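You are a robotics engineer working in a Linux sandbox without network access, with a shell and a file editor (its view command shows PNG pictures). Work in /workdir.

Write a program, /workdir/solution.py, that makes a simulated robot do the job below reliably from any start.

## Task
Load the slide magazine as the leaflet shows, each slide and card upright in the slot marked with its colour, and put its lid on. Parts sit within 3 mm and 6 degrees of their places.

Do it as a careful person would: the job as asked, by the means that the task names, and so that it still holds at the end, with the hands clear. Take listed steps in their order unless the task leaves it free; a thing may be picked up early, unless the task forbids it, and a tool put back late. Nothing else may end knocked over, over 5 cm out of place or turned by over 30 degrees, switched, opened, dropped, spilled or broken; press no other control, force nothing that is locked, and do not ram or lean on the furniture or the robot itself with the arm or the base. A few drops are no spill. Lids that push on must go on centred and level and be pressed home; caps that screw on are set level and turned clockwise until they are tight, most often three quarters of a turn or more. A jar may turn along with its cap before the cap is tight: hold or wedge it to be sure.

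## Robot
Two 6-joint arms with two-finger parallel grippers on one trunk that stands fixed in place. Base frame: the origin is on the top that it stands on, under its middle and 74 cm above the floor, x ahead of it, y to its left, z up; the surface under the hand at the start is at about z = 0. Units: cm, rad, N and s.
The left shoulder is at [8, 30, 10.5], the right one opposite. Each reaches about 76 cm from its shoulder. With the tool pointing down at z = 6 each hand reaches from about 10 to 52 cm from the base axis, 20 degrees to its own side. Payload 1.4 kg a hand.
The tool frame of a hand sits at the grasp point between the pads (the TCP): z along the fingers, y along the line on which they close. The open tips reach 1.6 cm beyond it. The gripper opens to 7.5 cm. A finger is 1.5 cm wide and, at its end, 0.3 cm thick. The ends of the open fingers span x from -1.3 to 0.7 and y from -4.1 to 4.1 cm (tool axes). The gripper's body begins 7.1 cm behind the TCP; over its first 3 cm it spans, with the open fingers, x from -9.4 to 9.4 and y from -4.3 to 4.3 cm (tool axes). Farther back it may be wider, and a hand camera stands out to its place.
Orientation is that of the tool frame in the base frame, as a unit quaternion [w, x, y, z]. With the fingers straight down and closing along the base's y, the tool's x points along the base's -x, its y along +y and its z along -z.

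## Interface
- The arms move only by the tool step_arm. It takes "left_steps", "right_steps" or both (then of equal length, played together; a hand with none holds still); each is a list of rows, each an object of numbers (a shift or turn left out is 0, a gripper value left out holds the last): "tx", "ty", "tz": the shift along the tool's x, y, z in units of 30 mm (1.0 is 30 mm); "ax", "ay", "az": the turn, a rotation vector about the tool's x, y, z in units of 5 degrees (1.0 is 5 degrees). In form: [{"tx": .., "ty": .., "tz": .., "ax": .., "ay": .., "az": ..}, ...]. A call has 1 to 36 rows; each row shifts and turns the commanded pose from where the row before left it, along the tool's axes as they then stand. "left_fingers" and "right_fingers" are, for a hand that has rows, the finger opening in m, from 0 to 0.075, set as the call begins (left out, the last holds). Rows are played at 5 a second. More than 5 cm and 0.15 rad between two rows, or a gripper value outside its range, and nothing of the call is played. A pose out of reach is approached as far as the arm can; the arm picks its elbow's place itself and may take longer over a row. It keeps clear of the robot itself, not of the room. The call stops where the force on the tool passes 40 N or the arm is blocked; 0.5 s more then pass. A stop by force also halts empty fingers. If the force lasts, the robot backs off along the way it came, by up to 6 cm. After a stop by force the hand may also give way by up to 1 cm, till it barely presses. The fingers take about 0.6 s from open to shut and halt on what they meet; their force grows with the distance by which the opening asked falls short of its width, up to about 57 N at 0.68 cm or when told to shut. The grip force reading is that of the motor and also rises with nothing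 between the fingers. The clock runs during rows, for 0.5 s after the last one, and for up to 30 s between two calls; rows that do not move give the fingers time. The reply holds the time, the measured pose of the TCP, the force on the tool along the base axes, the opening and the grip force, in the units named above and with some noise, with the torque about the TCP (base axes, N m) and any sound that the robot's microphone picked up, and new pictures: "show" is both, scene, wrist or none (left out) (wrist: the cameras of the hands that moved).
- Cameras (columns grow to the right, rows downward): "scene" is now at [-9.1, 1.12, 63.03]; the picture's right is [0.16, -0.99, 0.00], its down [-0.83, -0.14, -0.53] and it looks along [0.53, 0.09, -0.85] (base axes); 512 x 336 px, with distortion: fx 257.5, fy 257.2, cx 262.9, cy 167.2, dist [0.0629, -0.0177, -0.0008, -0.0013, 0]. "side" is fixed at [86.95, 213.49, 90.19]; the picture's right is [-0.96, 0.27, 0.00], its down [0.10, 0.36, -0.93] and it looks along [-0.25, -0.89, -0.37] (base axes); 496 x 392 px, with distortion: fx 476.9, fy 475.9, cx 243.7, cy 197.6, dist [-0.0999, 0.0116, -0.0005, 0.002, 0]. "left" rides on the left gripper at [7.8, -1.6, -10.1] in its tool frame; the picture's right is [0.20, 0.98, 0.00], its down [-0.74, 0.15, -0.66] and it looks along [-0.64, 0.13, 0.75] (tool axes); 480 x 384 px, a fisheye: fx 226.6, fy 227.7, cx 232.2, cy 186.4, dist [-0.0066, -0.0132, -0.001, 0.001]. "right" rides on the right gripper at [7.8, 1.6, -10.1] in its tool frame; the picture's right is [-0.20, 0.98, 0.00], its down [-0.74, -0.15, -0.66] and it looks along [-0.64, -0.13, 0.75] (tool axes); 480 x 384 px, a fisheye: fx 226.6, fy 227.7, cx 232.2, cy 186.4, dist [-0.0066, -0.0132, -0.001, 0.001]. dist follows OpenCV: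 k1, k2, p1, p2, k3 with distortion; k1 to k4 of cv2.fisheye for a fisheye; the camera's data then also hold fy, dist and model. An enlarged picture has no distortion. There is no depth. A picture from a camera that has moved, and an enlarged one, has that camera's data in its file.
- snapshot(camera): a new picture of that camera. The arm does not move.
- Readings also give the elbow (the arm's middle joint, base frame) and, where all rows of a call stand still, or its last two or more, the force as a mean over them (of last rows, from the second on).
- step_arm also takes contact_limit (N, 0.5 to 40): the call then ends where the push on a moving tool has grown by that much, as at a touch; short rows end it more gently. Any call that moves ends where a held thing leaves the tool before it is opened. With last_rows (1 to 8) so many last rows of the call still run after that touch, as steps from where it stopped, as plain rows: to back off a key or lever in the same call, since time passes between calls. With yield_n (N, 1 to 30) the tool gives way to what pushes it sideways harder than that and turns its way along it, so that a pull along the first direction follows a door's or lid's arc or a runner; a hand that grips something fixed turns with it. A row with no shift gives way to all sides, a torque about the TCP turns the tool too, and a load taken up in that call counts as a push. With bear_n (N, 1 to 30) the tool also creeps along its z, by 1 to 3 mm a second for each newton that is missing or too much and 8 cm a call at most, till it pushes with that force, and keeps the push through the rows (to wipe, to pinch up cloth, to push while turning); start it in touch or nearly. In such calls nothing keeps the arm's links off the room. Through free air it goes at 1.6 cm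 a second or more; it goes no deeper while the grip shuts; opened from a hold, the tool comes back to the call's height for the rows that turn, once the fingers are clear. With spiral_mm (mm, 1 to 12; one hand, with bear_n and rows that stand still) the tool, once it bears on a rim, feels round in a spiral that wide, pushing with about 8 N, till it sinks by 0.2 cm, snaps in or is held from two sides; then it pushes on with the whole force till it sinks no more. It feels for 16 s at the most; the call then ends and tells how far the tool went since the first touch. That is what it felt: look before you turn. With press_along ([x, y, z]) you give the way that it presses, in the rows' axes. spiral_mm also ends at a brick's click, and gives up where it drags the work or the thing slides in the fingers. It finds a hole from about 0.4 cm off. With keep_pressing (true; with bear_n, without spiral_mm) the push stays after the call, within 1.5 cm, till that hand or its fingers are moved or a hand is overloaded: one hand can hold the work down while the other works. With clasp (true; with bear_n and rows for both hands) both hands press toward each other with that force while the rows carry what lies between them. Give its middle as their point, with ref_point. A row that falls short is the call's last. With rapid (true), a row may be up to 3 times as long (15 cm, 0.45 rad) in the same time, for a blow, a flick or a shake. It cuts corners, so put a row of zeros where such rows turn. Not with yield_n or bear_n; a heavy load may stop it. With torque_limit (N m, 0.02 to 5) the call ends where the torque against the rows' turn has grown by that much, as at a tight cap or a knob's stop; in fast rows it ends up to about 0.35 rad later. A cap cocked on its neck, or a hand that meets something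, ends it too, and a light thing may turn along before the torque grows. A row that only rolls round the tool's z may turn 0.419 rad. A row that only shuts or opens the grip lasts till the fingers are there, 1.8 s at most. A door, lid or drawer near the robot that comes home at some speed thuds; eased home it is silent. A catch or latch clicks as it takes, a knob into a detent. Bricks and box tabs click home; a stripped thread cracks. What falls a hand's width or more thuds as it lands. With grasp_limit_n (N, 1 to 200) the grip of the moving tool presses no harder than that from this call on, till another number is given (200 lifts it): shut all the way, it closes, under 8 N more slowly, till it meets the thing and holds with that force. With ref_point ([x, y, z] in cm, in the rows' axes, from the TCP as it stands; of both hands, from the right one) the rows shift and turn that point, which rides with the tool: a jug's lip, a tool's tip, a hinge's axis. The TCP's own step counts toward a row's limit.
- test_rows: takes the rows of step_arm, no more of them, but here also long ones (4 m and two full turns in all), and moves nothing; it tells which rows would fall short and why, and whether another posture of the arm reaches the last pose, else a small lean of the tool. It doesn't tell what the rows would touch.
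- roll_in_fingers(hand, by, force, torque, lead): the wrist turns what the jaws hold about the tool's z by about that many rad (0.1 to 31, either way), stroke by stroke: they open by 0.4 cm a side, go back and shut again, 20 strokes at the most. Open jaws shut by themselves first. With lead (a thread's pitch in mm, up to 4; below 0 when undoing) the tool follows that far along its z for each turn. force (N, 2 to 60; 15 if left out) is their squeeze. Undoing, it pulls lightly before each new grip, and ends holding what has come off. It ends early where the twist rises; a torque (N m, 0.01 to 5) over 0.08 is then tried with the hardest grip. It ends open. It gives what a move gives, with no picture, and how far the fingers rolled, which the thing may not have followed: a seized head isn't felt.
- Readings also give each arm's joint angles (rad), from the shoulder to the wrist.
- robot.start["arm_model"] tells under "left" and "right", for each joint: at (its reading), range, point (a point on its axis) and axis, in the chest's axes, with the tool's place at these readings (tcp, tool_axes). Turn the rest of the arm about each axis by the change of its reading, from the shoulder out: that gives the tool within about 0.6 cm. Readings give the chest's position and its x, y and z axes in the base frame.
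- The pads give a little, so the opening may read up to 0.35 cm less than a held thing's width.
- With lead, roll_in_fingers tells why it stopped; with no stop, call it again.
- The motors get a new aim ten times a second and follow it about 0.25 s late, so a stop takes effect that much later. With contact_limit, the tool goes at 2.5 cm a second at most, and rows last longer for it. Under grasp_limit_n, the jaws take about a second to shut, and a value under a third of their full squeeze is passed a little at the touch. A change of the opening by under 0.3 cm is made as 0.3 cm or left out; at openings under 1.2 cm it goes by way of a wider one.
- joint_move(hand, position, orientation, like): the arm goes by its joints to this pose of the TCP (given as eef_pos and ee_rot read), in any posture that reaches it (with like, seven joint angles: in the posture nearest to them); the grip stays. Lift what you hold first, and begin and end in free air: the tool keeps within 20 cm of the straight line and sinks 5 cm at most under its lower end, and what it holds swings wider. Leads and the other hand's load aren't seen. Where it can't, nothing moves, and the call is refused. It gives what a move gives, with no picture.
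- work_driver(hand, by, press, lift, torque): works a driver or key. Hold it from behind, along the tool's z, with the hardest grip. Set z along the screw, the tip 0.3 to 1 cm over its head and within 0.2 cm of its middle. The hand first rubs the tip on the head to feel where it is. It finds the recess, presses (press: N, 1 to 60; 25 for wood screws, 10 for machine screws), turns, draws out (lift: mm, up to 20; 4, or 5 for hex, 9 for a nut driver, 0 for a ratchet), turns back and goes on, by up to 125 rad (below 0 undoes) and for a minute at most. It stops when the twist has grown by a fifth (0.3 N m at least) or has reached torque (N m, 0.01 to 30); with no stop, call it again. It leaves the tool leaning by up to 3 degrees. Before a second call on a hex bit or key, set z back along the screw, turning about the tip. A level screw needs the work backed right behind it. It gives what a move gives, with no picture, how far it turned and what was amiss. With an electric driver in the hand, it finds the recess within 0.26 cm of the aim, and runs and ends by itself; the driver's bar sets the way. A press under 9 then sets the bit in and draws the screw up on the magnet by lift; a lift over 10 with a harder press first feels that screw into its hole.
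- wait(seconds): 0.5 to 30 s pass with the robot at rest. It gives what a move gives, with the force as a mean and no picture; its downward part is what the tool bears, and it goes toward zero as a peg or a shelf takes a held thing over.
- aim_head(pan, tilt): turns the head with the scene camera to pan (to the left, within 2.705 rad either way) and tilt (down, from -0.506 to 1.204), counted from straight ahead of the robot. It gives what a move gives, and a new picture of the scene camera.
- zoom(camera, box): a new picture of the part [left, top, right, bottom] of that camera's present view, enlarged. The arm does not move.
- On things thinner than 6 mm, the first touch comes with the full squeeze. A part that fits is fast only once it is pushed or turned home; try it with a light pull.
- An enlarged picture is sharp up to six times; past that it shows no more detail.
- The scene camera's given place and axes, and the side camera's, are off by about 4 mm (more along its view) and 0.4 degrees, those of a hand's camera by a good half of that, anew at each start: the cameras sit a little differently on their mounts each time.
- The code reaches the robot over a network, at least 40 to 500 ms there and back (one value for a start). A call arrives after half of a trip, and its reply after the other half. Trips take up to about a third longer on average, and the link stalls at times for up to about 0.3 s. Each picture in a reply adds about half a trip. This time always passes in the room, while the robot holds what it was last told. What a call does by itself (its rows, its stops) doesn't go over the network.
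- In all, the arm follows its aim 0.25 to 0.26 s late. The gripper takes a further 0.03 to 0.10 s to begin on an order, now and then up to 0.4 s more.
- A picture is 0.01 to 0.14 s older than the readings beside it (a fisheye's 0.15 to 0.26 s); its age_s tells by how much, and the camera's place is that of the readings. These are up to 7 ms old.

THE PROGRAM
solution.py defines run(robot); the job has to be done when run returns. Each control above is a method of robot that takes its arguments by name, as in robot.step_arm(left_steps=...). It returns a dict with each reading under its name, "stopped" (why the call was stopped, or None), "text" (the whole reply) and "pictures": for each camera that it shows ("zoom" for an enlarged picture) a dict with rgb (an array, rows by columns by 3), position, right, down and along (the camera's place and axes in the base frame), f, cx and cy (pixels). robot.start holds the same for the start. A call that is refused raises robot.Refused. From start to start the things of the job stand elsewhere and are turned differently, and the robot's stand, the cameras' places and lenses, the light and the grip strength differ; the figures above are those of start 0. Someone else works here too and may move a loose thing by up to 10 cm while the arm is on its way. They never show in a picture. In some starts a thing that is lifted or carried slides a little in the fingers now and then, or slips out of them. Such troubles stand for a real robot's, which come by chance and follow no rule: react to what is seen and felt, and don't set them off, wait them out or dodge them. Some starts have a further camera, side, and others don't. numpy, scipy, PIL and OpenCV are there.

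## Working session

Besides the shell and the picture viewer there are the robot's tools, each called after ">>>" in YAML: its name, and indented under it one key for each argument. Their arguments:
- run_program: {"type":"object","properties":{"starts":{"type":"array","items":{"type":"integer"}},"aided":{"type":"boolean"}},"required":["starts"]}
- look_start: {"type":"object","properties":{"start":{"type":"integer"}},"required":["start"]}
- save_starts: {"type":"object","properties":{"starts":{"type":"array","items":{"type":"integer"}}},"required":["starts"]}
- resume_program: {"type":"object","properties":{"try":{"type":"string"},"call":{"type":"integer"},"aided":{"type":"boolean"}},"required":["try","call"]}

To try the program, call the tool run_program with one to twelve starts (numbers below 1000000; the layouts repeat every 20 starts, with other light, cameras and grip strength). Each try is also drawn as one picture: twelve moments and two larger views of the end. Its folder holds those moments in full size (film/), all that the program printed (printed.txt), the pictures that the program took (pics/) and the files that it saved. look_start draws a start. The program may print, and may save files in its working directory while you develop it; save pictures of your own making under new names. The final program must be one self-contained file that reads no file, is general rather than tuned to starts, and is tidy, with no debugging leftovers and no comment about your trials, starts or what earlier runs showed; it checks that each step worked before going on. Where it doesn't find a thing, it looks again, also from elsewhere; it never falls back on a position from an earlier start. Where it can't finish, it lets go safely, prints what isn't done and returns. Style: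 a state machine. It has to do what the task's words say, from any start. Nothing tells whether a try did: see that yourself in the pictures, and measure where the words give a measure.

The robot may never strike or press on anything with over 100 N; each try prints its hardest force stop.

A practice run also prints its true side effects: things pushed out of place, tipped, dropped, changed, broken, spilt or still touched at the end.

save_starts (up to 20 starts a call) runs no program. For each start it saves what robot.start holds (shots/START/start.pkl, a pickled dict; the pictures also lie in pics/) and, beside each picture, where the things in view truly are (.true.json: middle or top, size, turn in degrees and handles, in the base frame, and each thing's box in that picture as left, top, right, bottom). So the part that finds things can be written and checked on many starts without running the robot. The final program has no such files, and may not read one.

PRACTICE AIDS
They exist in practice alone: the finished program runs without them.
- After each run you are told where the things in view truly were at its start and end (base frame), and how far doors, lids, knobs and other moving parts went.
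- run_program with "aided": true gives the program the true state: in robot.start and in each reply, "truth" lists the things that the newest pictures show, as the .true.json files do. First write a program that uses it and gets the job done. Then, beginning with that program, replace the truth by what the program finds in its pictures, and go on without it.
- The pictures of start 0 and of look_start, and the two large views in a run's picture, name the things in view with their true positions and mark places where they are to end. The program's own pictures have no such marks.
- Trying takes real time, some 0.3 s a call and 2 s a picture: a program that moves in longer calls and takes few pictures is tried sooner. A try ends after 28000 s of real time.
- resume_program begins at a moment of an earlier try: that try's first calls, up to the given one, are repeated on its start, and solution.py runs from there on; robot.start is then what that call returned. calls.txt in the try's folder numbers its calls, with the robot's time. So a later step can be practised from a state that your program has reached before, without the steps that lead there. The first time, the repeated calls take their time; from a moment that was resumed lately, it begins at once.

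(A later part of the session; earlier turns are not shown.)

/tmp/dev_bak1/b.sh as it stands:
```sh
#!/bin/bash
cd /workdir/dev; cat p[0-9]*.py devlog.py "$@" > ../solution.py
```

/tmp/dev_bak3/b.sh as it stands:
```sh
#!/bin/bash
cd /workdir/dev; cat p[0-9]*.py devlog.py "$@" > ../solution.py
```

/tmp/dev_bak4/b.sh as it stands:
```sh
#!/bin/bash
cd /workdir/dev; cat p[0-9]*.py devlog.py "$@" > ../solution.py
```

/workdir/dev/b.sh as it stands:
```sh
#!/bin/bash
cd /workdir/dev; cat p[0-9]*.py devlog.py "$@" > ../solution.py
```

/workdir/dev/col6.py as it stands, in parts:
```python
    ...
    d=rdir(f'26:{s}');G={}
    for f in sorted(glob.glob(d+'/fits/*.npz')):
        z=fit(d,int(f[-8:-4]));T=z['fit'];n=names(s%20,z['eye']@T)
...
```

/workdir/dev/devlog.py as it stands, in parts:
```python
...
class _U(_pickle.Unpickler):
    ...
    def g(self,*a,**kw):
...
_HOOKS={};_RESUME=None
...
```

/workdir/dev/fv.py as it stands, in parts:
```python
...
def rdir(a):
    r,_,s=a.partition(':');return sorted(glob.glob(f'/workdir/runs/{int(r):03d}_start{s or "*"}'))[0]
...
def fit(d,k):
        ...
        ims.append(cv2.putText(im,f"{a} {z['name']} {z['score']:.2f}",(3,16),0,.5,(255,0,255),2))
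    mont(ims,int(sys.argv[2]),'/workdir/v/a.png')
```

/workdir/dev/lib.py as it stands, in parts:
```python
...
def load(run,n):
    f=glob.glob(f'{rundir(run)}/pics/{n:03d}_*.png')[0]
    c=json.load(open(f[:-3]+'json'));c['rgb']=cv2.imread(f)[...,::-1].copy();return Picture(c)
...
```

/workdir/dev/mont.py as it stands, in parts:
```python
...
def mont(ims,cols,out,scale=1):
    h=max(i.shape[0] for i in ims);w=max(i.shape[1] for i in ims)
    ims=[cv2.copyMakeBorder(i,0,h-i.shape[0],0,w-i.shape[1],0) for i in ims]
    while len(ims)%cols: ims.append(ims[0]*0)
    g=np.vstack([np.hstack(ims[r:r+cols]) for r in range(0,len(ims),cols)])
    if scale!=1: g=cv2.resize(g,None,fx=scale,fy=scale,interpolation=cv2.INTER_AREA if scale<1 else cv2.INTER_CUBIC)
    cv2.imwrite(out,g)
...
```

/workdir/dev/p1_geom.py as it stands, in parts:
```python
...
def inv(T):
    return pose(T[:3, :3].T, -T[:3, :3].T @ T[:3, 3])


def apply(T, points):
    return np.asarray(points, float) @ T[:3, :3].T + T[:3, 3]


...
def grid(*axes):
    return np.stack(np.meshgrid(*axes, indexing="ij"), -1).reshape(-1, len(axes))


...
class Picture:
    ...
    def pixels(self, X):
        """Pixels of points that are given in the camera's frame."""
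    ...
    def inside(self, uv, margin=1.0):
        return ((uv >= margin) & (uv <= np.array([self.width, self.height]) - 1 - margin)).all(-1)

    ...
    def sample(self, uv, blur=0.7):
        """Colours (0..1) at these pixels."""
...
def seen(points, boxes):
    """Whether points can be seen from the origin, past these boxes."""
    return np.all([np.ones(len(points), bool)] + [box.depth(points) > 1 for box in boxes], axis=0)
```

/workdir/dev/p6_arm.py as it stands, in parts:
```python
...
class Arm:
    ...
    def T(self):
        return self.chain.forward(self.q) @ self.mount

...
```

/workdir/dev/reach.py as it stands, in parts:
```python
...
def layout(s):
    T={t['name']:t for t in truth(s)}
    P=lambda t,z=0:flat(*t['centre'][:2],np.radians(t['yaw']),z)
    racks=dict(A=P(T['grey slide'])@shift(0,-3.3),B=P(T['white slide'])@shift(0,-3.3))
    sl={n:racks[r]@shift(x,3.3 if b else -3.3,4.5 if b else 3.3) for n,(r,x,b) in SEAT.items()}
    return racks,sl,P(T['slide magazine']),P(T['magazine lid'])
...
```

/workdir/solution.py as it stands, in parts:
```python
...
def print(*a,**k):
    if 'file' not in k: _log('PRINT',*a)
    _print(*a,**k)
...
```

>>> run_program:
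  starts: [8,2]
  aided: true

```text
start 8: the program ran to its end; ended at 355 s after 194 calls; force stops 0; side effects: none; picture: runs/027_start8/film.png
truly, at the start (base frame, cm): slide magazine middle [41.4, 16.8, 1.9], turned -136.0 degrees; index card middle [12.2, -6.4, 3.8], turned -126.0 degrees; yellow slide middle [21.7, 6.5, 3.3], turned -126.0 degrees; blue slide middle [17.0, 0.1, 3.3], turned -126.0 degrees; white slide middle [24.7, -0.6, 4.5], turned -126.0 degrees; red slide middle [62.1, 46.2, 4.5], turned -116.0 degrees; teal slide middle [29.4, 5.8, 4.5], turned -126.0 degrees; black slide middle [26.5, 13.0, 3.3], turned -126.0 degrees; index card middle [54.4, 45.4, 3.8], turned -116.0 degrees; orange slide middle [57.9, 52.6, 3.3], turned -116.0 degrees; purple slide middle [19.9, -7.1, 4.5], turned -126.0 degrees; green slide middle [51.0, 38.2, 3.3], turned -116.0 degrees; pink slide middle [55.2, 31.7, 4.5], turned -116.0 degrees; grey slide middle [58.6, 39.0, 4.5], turned -116.0 degrees; brown slide middle [47.5, 31.0, 3.3], turned -116.0 degrees; magazine lid middle [36.8, -15.4, 3.6], turned -155.0 degrees
truly, at the end (base frame, cm): slide magazine middle [41.4, 16.8, 1.9], turned -136.0 degrees; index card middle [12.2, -6.4, 3.8], turned -126.0 degrees; yellow slide middle [21.7, 6.5, 3.3], turned -126.0 degrees; blue slide middle [17.0, 0.1, 3.3], turned -126.0 degrees; white slide middle [24.7, -0.6, 4.5], turned -126.0 degrees; red slide middle [62.1, 46.2, 4.5], turned -116.0 degrees; teal slide middle [29.4, 5.8, 4.5], turned -126.0 degrees; black slide middle [26.5, 13.0, 3.3], turned -126.0 degrees; index card middle [54.4, 45.4, 3.8], turned -116.0 degrees; orange slide middle [57.9, 52.6, 3.3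], turned -116.0 degrees; purple slide middle [19.9, -7.1, 4.5], turned -126.0 degrees; green slide middle [43.9, 14.3, 4.1], turned -136.0 degrees; pink slide middle [44.4, 13.7, 4.1], turned -136.0 degrees; grey slide middle [44.9, 13.1, 4.1], turned -136.0 degrees; brown slide middle [45.5, 12.5, 4.1], turned -136.0 degrees; magazine lid middle [36.8, -15.4, 3.6], turned -155.0 degrees
Trouble: the grey slide stands beside its seat
Trouble: the pink slide has left the fingers
Not in place: purple slide, orange slide, card, black slide, teal slide, red slide, white slide, blue slide, yellow slide, card, lid

start 2: the program ran to its end; ended at 395 s after 182 calls; force stops 0; side effects: none; picture: runs/027_start2/film.png
truly, at the start (base frame, cm): slide magazine middle [23.0, 29.5, 1.9], turned -85.0 degrees; index card middle [9.4, -3.5, 3.8], turned -116.0 degrees; yellow slide middle [16.3, 11.0, 3.3], turned -116.0 degrees; blue slide middle [12.9, 3.8, 3.3], turned -116.0 degrees; white slide middle [20.5, 4.5, 4.5], turned -116.0 degrees; red slide middle [26.4, 59.6, 4.5], turned -118.0 degrees; teal slide middle [24.0, 11.7, 4.5], turned -116.0 degrees; black slide middle [19.8, 18.2, 3.3], turned -116.0 degrees; index card middle [18.7, 59.2, 3.8], turned -118.0 degrees; orange slide middle [22.4, 66.3, 3.3], turned -118.0 degrees; purple slide middle [17.1, -2.7, 4.5], turned -116.0 degrees; green slide middle [15.0, 52.1, 3.3], turned -118.0 degrees; pink slide middle [18.9, 45.5, 4.5], turned -118.0 degrees; grey slide middle [22.7, 52.6, 4.5], turned -118.0 degrees; brown slide middle [11.2, 45.0, 3.3], turned -118.0 degrees; magazine lid middle [38.9, 4.7, 3.6], turned -130.0 degrees
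truly, at the end (base frame, cm): slide magazine middle [23.0, 29.5, 1.9], turned -85.0 degrees; index card middle [9.4, -3.5, 3.8], turned -116.0 degrees; yellow slide middle [16.3, 11.0, 3.3], turned -116.0 degrees; blue slide middle [12.9, 3.8, 3.3], turned -116.0 degrees; white slide middle [20.5, 4.5, 4.5], turned -116.0 degrees; red slide middle [26.2, 59.7, 4.5], turned -118.0 degrees; teal slide middle [24.0, 11.7, 4.5], turned -116.0 degrees; black slide middle [19.8, 18.2, 3.3], turned -116.0 degrees; index card middle [18.5, 59.2, 3.8], turned -118.0 degrees; orange slide middle [22.2, 66.3, 3.3], turned -118.0 degrees; green slide middle [26.6, 29.8, 4.1], turned 95.0 degrees; pink slide middle [27.3, 30.0, 4.1], turned 95.0 degrees; grey slide middle [28.1, 29.9, 4.1], turned -85.0 degrees; brown slide middle [29.0, 30.0, 4.1], turned -85.0 degrees; magazine lid middle [38.9, 4.7, 3.6], turned -130.0 degrees; leaflet middle [51.9, 34.9, 13.3], turned -91.0 degrees
Trouble: the grey slide stands beside its seat
Trouble: the pink slide has left the fingers
Not in place: purple slide, orange slide, card, black slide, teal slide, red slide, white slide, blue slide, yellow slide, card, lid
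```

```bash
cd /workdir/dev; cat > faces.py <<'EOF'
from fv import *
import reach
best={}
for r in('26:6','26:17','26:1002','27:8','27:2','24:1104','24:1700','24:1427'):
    d=rdir(r);lay=int(r.split(':')[1])%20;racks,sl,mag,lid=reach.layout(lay)
    for f in sorted(glob.glob(d+'/fits/*.npz')):
        if str(np.load(f)['name'])!='rack': continue
        z=fit(d,int(f[-8:-4]));T=z['fit']
        if z['score']<.6: continue
        for n,L in zip(z['kids'],z['kidT']):
            X=T@L;e=inv(X)[:3,3];q=abs(e[1])/np.linalg.norm(e)**2*z['pic'].f[0]
            if not z['pic'].inside(z['pic'].pixels(apply(X,grid([-2.5,2.5],[0],[-1,2.5])))).all() or not seen(apply(X,grid([-2,0,2],[0],[0,2])),z['F'].hiding).all(): continue
            k=(str(n),e[1]>0)
            if q>best.get(k,(0,))[0]: best[k]=(q,z['pic'],X,np.sign(e[1]))
ims=[]
for n in sorted({k[0] for k in best}):
    if (n,True) in best and (n,False) in best:
        for s in(False,True):
            q,P,X,sg=best[n,s];g=grid(np.linspace(3.4,-2,200),np.linspace(-2.7,2.7,200));pts=np.c_[-sg*g[:,1],np.full(len(g),.15*sg),g[:,0]]
            im=(P.sample(P.pixels(apply(X,pts)),.5).reshape(200,200,3)[...,::-1]*255).astype(np.uint8).copy();ims.append(cv2.putText(im,f'{n} {"+y" if s else "-y"}',(3,14),0,.5,(255,0,255),1))
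mont(ims,6,'/workdir/v/a.png')
EOF
python3 faces.py
```

```text
(no output)
```

View /workdir/v/a.png

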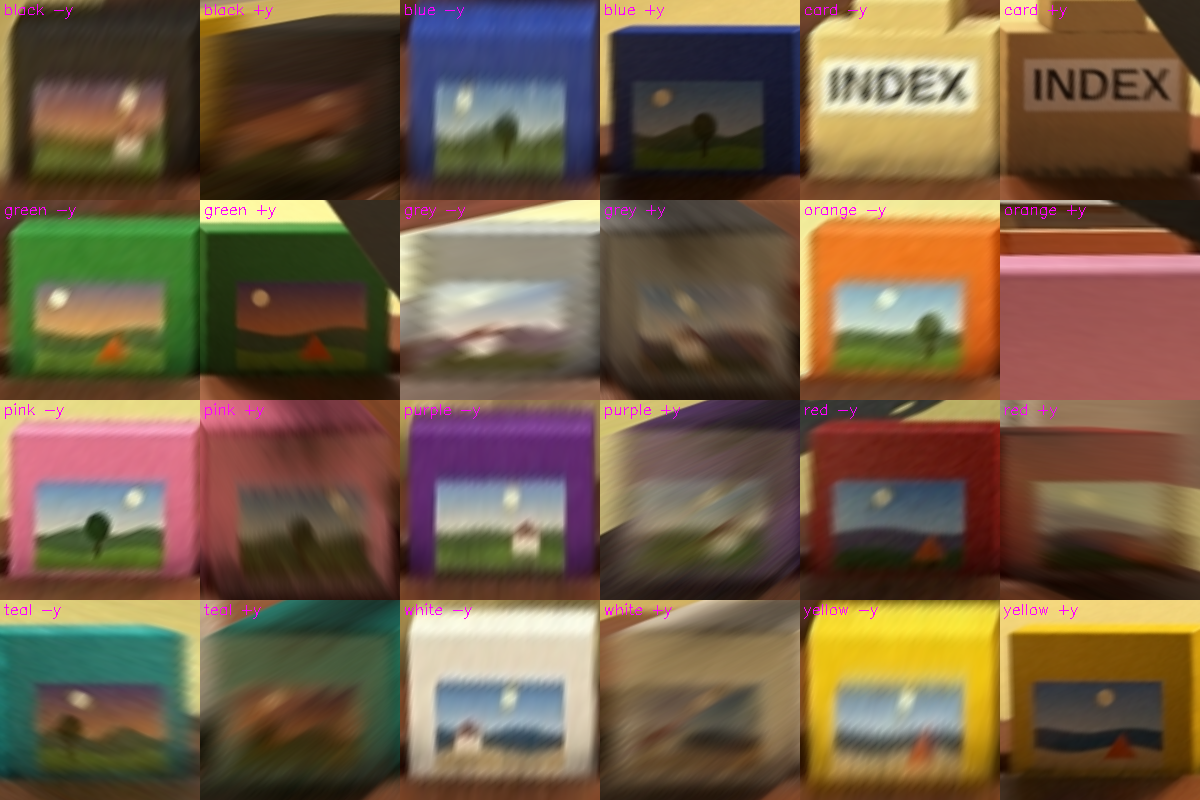

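```bash
cd /workdir/dev; ls /workdir/runs/024_start1615/cp | sort -n | tail -3; grep -A40 "APPROACH left lid" /workdir/runs/024_start1615/log.txt | grep -E "dip|RELEASE|CHOOSE|INSERT" | cut -c1-200; cat > x4.py <<'EOF'
_RESUME='/workdir/runs/024_start1615/cp/347.pkl'
_HOOKS.update(press=lambda j:j.release)
EOF
./b.sh x4.py
```

```text
325.pkl
347.pkl
378.pkl
[363 664s] INSERT left lid op=1.14 off=[ 0.11 -0.09  1.94 -0.91 -0.73 -0.07]
[364 666s]     dip 0.88 [ 0.11 -0.09  1.94 -0.91 -0.73 -0.07] -> [-0.02  0.08  0.93  0.49  0.09 -0.13] [ 2 28  3 -2  2  0] lag [ -6 -11   9 -26  -5  17] [-7 12  5 -8 -7  4] [-21  13] [-1.4, 0.2, 1.1]
[365 668s]     dip 0.48 [-0.02  0.08  0.93  0.49  0.09 -0.13] -> [-0.1  -0.01  0.29  0.99  0.79 -0.13] [ 0 20  2 -8 -5  2] lag [-7 12  5 -8 -7  4] [-5  7  4  0 -1  2] [-21  13] [0.4, -0.3, -0.1]
[373 678s] RELEASE left lid op=1.14 off=[-0.26 -0.02 -0.21  1.57  0.85 -0.66]
[378 682s] CHOOSE left lid op=1.85 off=[-0.    0.03 -0.25  1.51  0.08 -0.15] DONE
```

>>> resume_program:
  try: "024_start1615"
  call: 347
  aided: true

```text
start 1615: the program ran to its end; ended at 683 s after 29 calls; force stops 0; side effects: none; picture: runs/028_start1615/film.png
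truly, at the start (base frame, cm): slide magazine middle [39.7, 16.4, 1.9], turned -142.0 degrees; index card middle [10.8, -9.5, 3.8], turned -123.0 degrees; yellow slide middle [19.5, 4.0, 3.3], turned -123.0 degrees; blue slide middle [15.1, -2.8, 3.3], turned -123.0 degrees; white slide middle [22.9, -3.0, 4.5], turned -123.0 degrees; red slide middle [61.9, 42.8, 4.5], turned -121.0 degrees; teal slide middle [27.2, 3.8, 4.5], turned -123.0 degrees; black slide middle [23.8, 10.7, 3.3], turned -123.0 degrees; index card middle [54.2, 42.7, 3.8], turned -121.0 degrees; orange slide middle [58.3, 49.6, 3.3], turned -121.0 degrees; purple slide middle [18.5, -9.7, 4.5], turned -123.0 degrees; green slide middle [50.0, 35.9, 3.3], turned -121.0 degrees; pink slide middle [53.6, 29.1, 4.5], turned -121.0 degrees; grey slide middle [57.8, 35.9, 4.5], turned -121.0 degrees; brown slide middle [45.9, 29.0, 3.3], turned -121.0 degrees; magazine lid middle [31.9, -12.4, 3.6], turned -150.0 degrees
truly, at the end (base frame, cm): slide magazine middle [39.7, 16.4, 1.9], turned -142.0 degrees; index card middle [40.4, 15.5, 4.6], turned 38.0 degrees; yellow slide middle [37.4, 19.3, 4.1], turned 38.0 degrees; blue slide middle [37.8, 18.6, 4.1], turned 38.0 degrees; white slide middle [38.3, 18.0, 4.1], turned 38.0 degrees; red slide middle [38.8, 17.4, 4.1], turned -142.0 degrees; teal slide middle [39.4, 16.8, 4.1], turned 38.0 degrees; black slide middle [39.8, 16.1, 4.1], turned 38.0 degrees; index card middle [36.9, 19.9, 4.6], turned -141.0 degrees; orange slide middle [40.8, 14.9, 4.1], turned -142.0 degrees; purple slide middle [41.3, 14.2, 4.1], turned 38.0 degrees; green slide middle [41.8, 13.6, 4.1], turned -142.0 degrees; pink slide middle [42.3, 13.0, 4.1],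 turned -142.0 degrees; grey slide middle [42.8, 12.3, 4.1], turned -141.0 degrees; brown slide middle [43.4, 11.8, 4.1], turned -141.0 degrees; magazine lid middle [40.1, 15.9, 6.2], turned -142.0 degrees
The magazine is loaded and its lid is on.
```

```bash
cd /workdir/dev; grep -E "dip|RELEASE|CHOOSE|INSERT|TAP|PRINT|lid  " /workdir/runs/028_start1615/log.txt | tail -12 | cut -c1-180; cat > x4.py <<'EOF'
_RESUME='/workdir/runs/024_start1615/cp/347.pkl'
def _ins(j):
    if j.plan.part is j.lid and j.plan.taps==0: return j.tap
_HOOKS.update(inspect=_ins)
EOF
./b.sh x4.py; python3 -c "compile(open('/workdir/solution.py').read(),'s','exec');print('ok')"
```

```text
[362 662s]   #12 W lid      s=0.77 c=0.85 n=74 d=[-0.01 -0.   -0.    0.12  0.06  0.01] sd=[0.03 0.68 0.35] x2=0
[365 666s] INSERT left lid op=1.14 off=[ 0.04 -0.06  2.04 -0.84 -0.61 -0.11]
[366 668s]     dip 0.98 [ 0.04 -0.06  2.04 -0.84 -0.61 -0.11] -> [-0.05  0.11  1.    0.53  0.31 -0.09] [ 0 29  3 -3  0  0] lag [ -7 -11   8  10  -8  -6] [-5 14  5  8 -6 -6] [-21  1
[367 670s]     dip 0.55 [-0.05  0.11  1.    0.53  0.31 -0.09] -> [-0.12  0.14  0.8   0.76  0.5  -0.14] [ 1  4  2 -1  0  0] lag [-5 14  5  8 -6 -6] [-6 25  3  6 -5 -6] [-21  13] [-3
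[368 671s]     dip 0.35 [-0.12  0.14  0.8   0.76  0.5  -0.14] -> [-0.14  0.03 -0.15  1.62  1.37 -0.21] [ -1  31   0 -10  -5   0] lag [-6 25  3  6 -5 -6] [-4  4  3 15 -1 -6] [-21  1
[369 671s]   #15   lid      s=0.78 c=0.84 n=74 d=[-0.   -0.02  0.01 -0.06  0.03  0.  ] sd=[0.03 0.03 0.03] x2=1
[369 671s]   #16 W lid      s=0.78 c=0.85 n=77 d=[ 0.   -0.   -0.02 -1.12 -0.11 -0.09] sd=[0.03 0.68 0.35] x2=1
[370 671s] RELEASE left lid op=1.14 off=[-0.07  0.07 -0.1   1.48  1.4  -0.17]
[375 677s]   #21   lid      s=0.78 c=0.95 n=96 d=[-0.    0.08 -0.26  1.63  0.14 -0.19] sd=[0.05 0.06 0.3 ] x2=4
[375 677s]   #22 W lid      s=0.81 c=0.95 n=95 d=[-0.01  0.11 -0.19  1.48  0.15 -0.29] sd=[0.16 0.21 0.67] x2=2
[375 677s] CHOOSE left lid op=1.85 off=[-0.    0.04 -0.26  1.58  0.13 -0.13] DONE
[376 682s] PRINT The magazine is loaded and its lid is on.
ok
```

```bash
cd /workdir/dev; ls; wc -l p*.py; cat x4.py; cat b.sh; cat devlog.py
```

```text
b.sh
c1.py
c2.py
c3.py
c4.py
c5.py
cal.pkl
cal2.pkl
calib.py
col.py
col2.py
col3.py
col4.py
col5.py
col6.py
col7.py
col8.py
cp.py
dbg1.py
devlog.py
e1.py
e10.py
e11.py
e12.py
e2.py
e3.py
e4.py
e5.py
e6.py
e7.py
e8.py
e9.py
ed.py
f1.py
faces.py
fv.py
held.py
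k1.py
k2.py
k3.py
k4.py
k5.py
k6.py
kin0.py
lab.py
lib.py
m1.py
m2.py
m3.py
m4.py
mT.pkl
magT.pkl
mall.sh
mock.py
mock0.py
mont.py
neg.py
old_p3.txt
old_p4.txt
old_p9.txt
out.pkl
p0_head.py
p1_geom.py
p2_kin.py
p3_fit.py
p4_kit.py
p5_belief.py
p6_arm.py
p7_cell.py
p8_plan.py
p9_job.py
pl.py
pv.py
reach.py
reach2.py
rf.py
rf2.py
same.py
sh.py
sharp.py
shots.pkl
slips.py
sm.py
stats.py
sv.py
t.py
t1.py
t2.py
t3.py
truth.py
util.py
wides.py
x1.py
x2.py
x3.py
x4.py
    6 p0_head.py
  198 p1_geom.py
  106 p2_kin.py
  273 p3_fit.py
  173 p4_kit.py
   76 p5_belief.py
  288 p6_arm.py
  169 p7_cell.py
  196 p8_plan.py
  287 p9_job.py
   24 pl.py
    7 pv.py
 1803 total
_RESUME='/workdir/runs/024_start1615/cp/347.pkl'
def _ins(j):
    if j.plan.part is j.lid and j.plan.taps==0: return j.tap
_HOOKS.update(inspect=_ins)
#!/bin/bash
cd /workdir/dev; cat p[0-9]*.py devlog.py "$@" > ../solution.py


# ---- dev logging
import time, pickle as _pickle, os as _os, traceback as _tb, io as _io
np.set_printoptions(suppress=True,linewidth=170)
_D=dict(n=0,clock=0,truth=None,fits=[],k=0)
def _log(*a):
    with open('log.txt','a') as f: print(f"[{_D['n']} {_D['clock']:.0f}s]",*a,file=f)
def _vec(T): return np.round(np.r_[T[:3,3],np.degrees(turn_of(T[:3,:3]))],2)
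def _mr(v): return np.round(np.array(v)*1000).astype(int)
class _Rec:
    def __init__(s,robot): s._r=robot;s.start=robot.start;s.Refused=robot.Refused
    def __getattr__(s,name):
        f=getattr(s._r,name)
        def call(**kw):
            try: r=f(**kw)
            except s.Refused as e: _log('REFUSED',name,e);raise
            _D['n']+=1;_D['clock']=r.get('clock',_D['clock'])
            if r.get('truth'): _D['truth']=r['truth']
            if r.get('stopped'): _log('STOPPED',name,r['stopped'])
            t=[l for l in (r.get('text') or '').split('\n') if 'sound' in l or 'heard' in l]
            if t: _log('SOUND',t)
            _D['last']=r
            return r
        return call
class _P(_pickle.Pickler):
    def persistent_id(s,o):
        if isinstance(o,_Rec): return 'robot'
        if isinstance(o,type) and globals().get(o.__name__) is o and o.__module__==Job.__module__: return o.__name__
class _U(_pickle.Unpickler):
    def persistent_load(s,k): return _D['robot'] if k=='robot' else globals()[k]
def _dump(o,f):
    def red(x): return (_new,(type(x),),x.__dict__)
    with open(f,'wb') as h: _P(h).dump(o)
_print=print
def print(*a,**k):
    if 'file' not in k: _log('PRINT',*a)
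    _print(*a,**k)
_see=Cell.see;_find=Fitter.find
def _s(self,viewer,picture,thing,*a,**kw):
    _D['ctx']=(self,viewer,thing)
    try: return _see(self,viewer,picture,thing,*a,**kw)
    finally: _D['ctx']=None
Cell.see=_s
def _f(F,S,*a,**kw):
    t=time.process_time();m=_find(F,S,*a,**kw)
    if not _D.get('ctx'): return m
    self,viewer,thing=_D['ctx'];_D['k']+=1;w='W' if getattr(F,'used',0) else ' ';F.used=1;d=untwist(inv(F.T)@m.T)
    _log(f"  #{_D['k']} {w} {thing.name:8s} s={m.score:.2f} c={m.colour:.2f} n={F.pieces(m.T)[0][:,12].sum():.0f} d={_vec(inv(F.T)@m.T)} sd={np.round(np.sqrt(np.diag(S))[:3],2)} x2={d@np.linalg.solve(S,d):.0f}")
    _os.makedirs('fits',exist_ok=True);kids=self.outline(thing)[1][1:]
    np.savez(f"fits/{_D['k']:04d}",n=_D['n'],name=thing.name,T=F.T,S=S,fit=m.T,score=m.score,eye=viewer.eye,held=thing.holder is viewer,
        kids=[o.name for o in kids],kidT=[o.local for o in kids],hide=np.array([np.r_[b.T.ravel(),b.half] for b in F.hiding]))
    return m
Fitter.find=_f
_nudge=Arm.nudge
def _n(self,T,point,*a,**kw):
    e=lambda:np.round(np.r_[apply(self.T,point)-apply(T,point),np.degrees(turn_of(self.T[:3,:3]@T[:3,:3].T))],2)
    b,q,l=e(),self.read,self.aim-self.read;r=_nudge(self,T,point,*a,**kw)
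    _log('    nudge',b,'->',e(),_mr(self.read-q),'lag',_mr(l),_mr(self.aim-self.read),self.reply.get(self.hand+'_ft_force'));return r
Arm.nudge=_n
_pic=Arm.picture
def _p(self,*a):
    T=self.T;r=_pic(self,*a);d=self.T[:3,3]-T[:3,3]
    if np.abs(d).max()>.12: _log('    creep',np.round(d,2))
    return r
Arm.picture=_p
_dip=Arm.dip
def _d(self,point,down):
    j=_D['job'];p=j.plan;e=lambda:np.round(np.r_[p.offset(),_vec(inv(p.placing()@p.part.local)@p.part.T)[3:]],2)
    b,q,l=e(),self.read,self.aim-self.read;r=_dip(self,point,down)
    _log(f'    dip {down:.2f}',b,'->',e(),_mr(self.read-q),'lag',_mr(l),_mr(self.aim-self.read),_mr(self.lag[:,1]),self.reply.get(self.hand+'_ft_force'));return r
Arm.dip=_d
def _state(name):
    f=getattr(Job,name)
    def g(self,*a,**kw):
        p=self.plan;info=''
        if p:
            info=f'{p.arm.hand} {p.part.name} op={p.arm.opening}'
            if name=='approach': info+=f' grip={_vec(p.grip.T)} cost={p.cost:.2f} q={np.round(p.arm.solve(p.taking())[0],2)}'
            if p.part.holder is p.arm or p.part.holder is p.base: info+=f' off={_vec(inv((p.base.T if p.base else np.eye(4))@p.seat)@p.part.T)}'
        if name=='choose' and p and p.part.status=='done': info+=' DONE'
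        _log(name.upper(),info)
        if name=='choose' and _D.get('save',True):
            for o in [self.head.wide,self.overview]+[a.wide for a in self.arms]: o.blurs={}
            for a_ in self.arms: a_.reply={k:v for k,v in a_.reply.items() if k!='pictures'}
            _os.makedirs('cp',exist_ok=True);_dump(self,f"cp/{_D['n']}.pkl")
        if name in _HOOKS: 
            r=_HOOKS[name](self)
            if r is not None: return r or None
        return f(self,*a,**kw)
    setattr(Job,name,g)
_HOOKS={};_RESUME=None
for _s in STATES if 'STATES' in globals() else 'survey identify choose tune approach grasp carry align insert release recover relocate inspect search press finish tap regrasp set_down give_up'.split():
    if hasattr(Job,_s): _state(_s)
def run(robot):
    r=_D['robot']=_Rec(robot);t=time.process_time()
    try:
        if _RESUME:
            job=_U(open(_RESUME,'rb')).load();_D['n']=int(_RESUME.split('/')[-1][:-4]);Job.start=lambda self:self.choose
        else: job=Job(r)
        _D['job']=job;job.run()
    except Exception: _log(_tb.format_exc());print(_tb.format_exc()[-600:])
    _log('TRUTH',_D['truth'])
    _log('END cpu',time.process_time()-t)
_sbc=sort_by_colour
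def sort_by_colour(m):
    r=_sbc(m);_log('    colours',r[0].tolist(),round(r[1],2),[len(x) for x in m]);return r
_route=Cell.route
def _r(self,arm,goal,opening):
    t=time.process_time();p=_route(self,arm,goal,opening);t=time.process_time()-t
    _log(f'    route {t:.1f}s len {np.linalg.norm(np.diff(p,axis=0),axis=1).sum():.2f}/{np.linalg.norm(p[0]-p[-1]):.2f} floor {self.clearance(arm,p,floor=CRUISE,opening=opening)[[0,-1]].round(1)} {self.clearance(arm,p,floor=CRUISE,opening=opening).min():.1f} things {self.clearance(arm,p,self.things,opening=opening).min():.1f}')
    return p
Cell.route=_r
```

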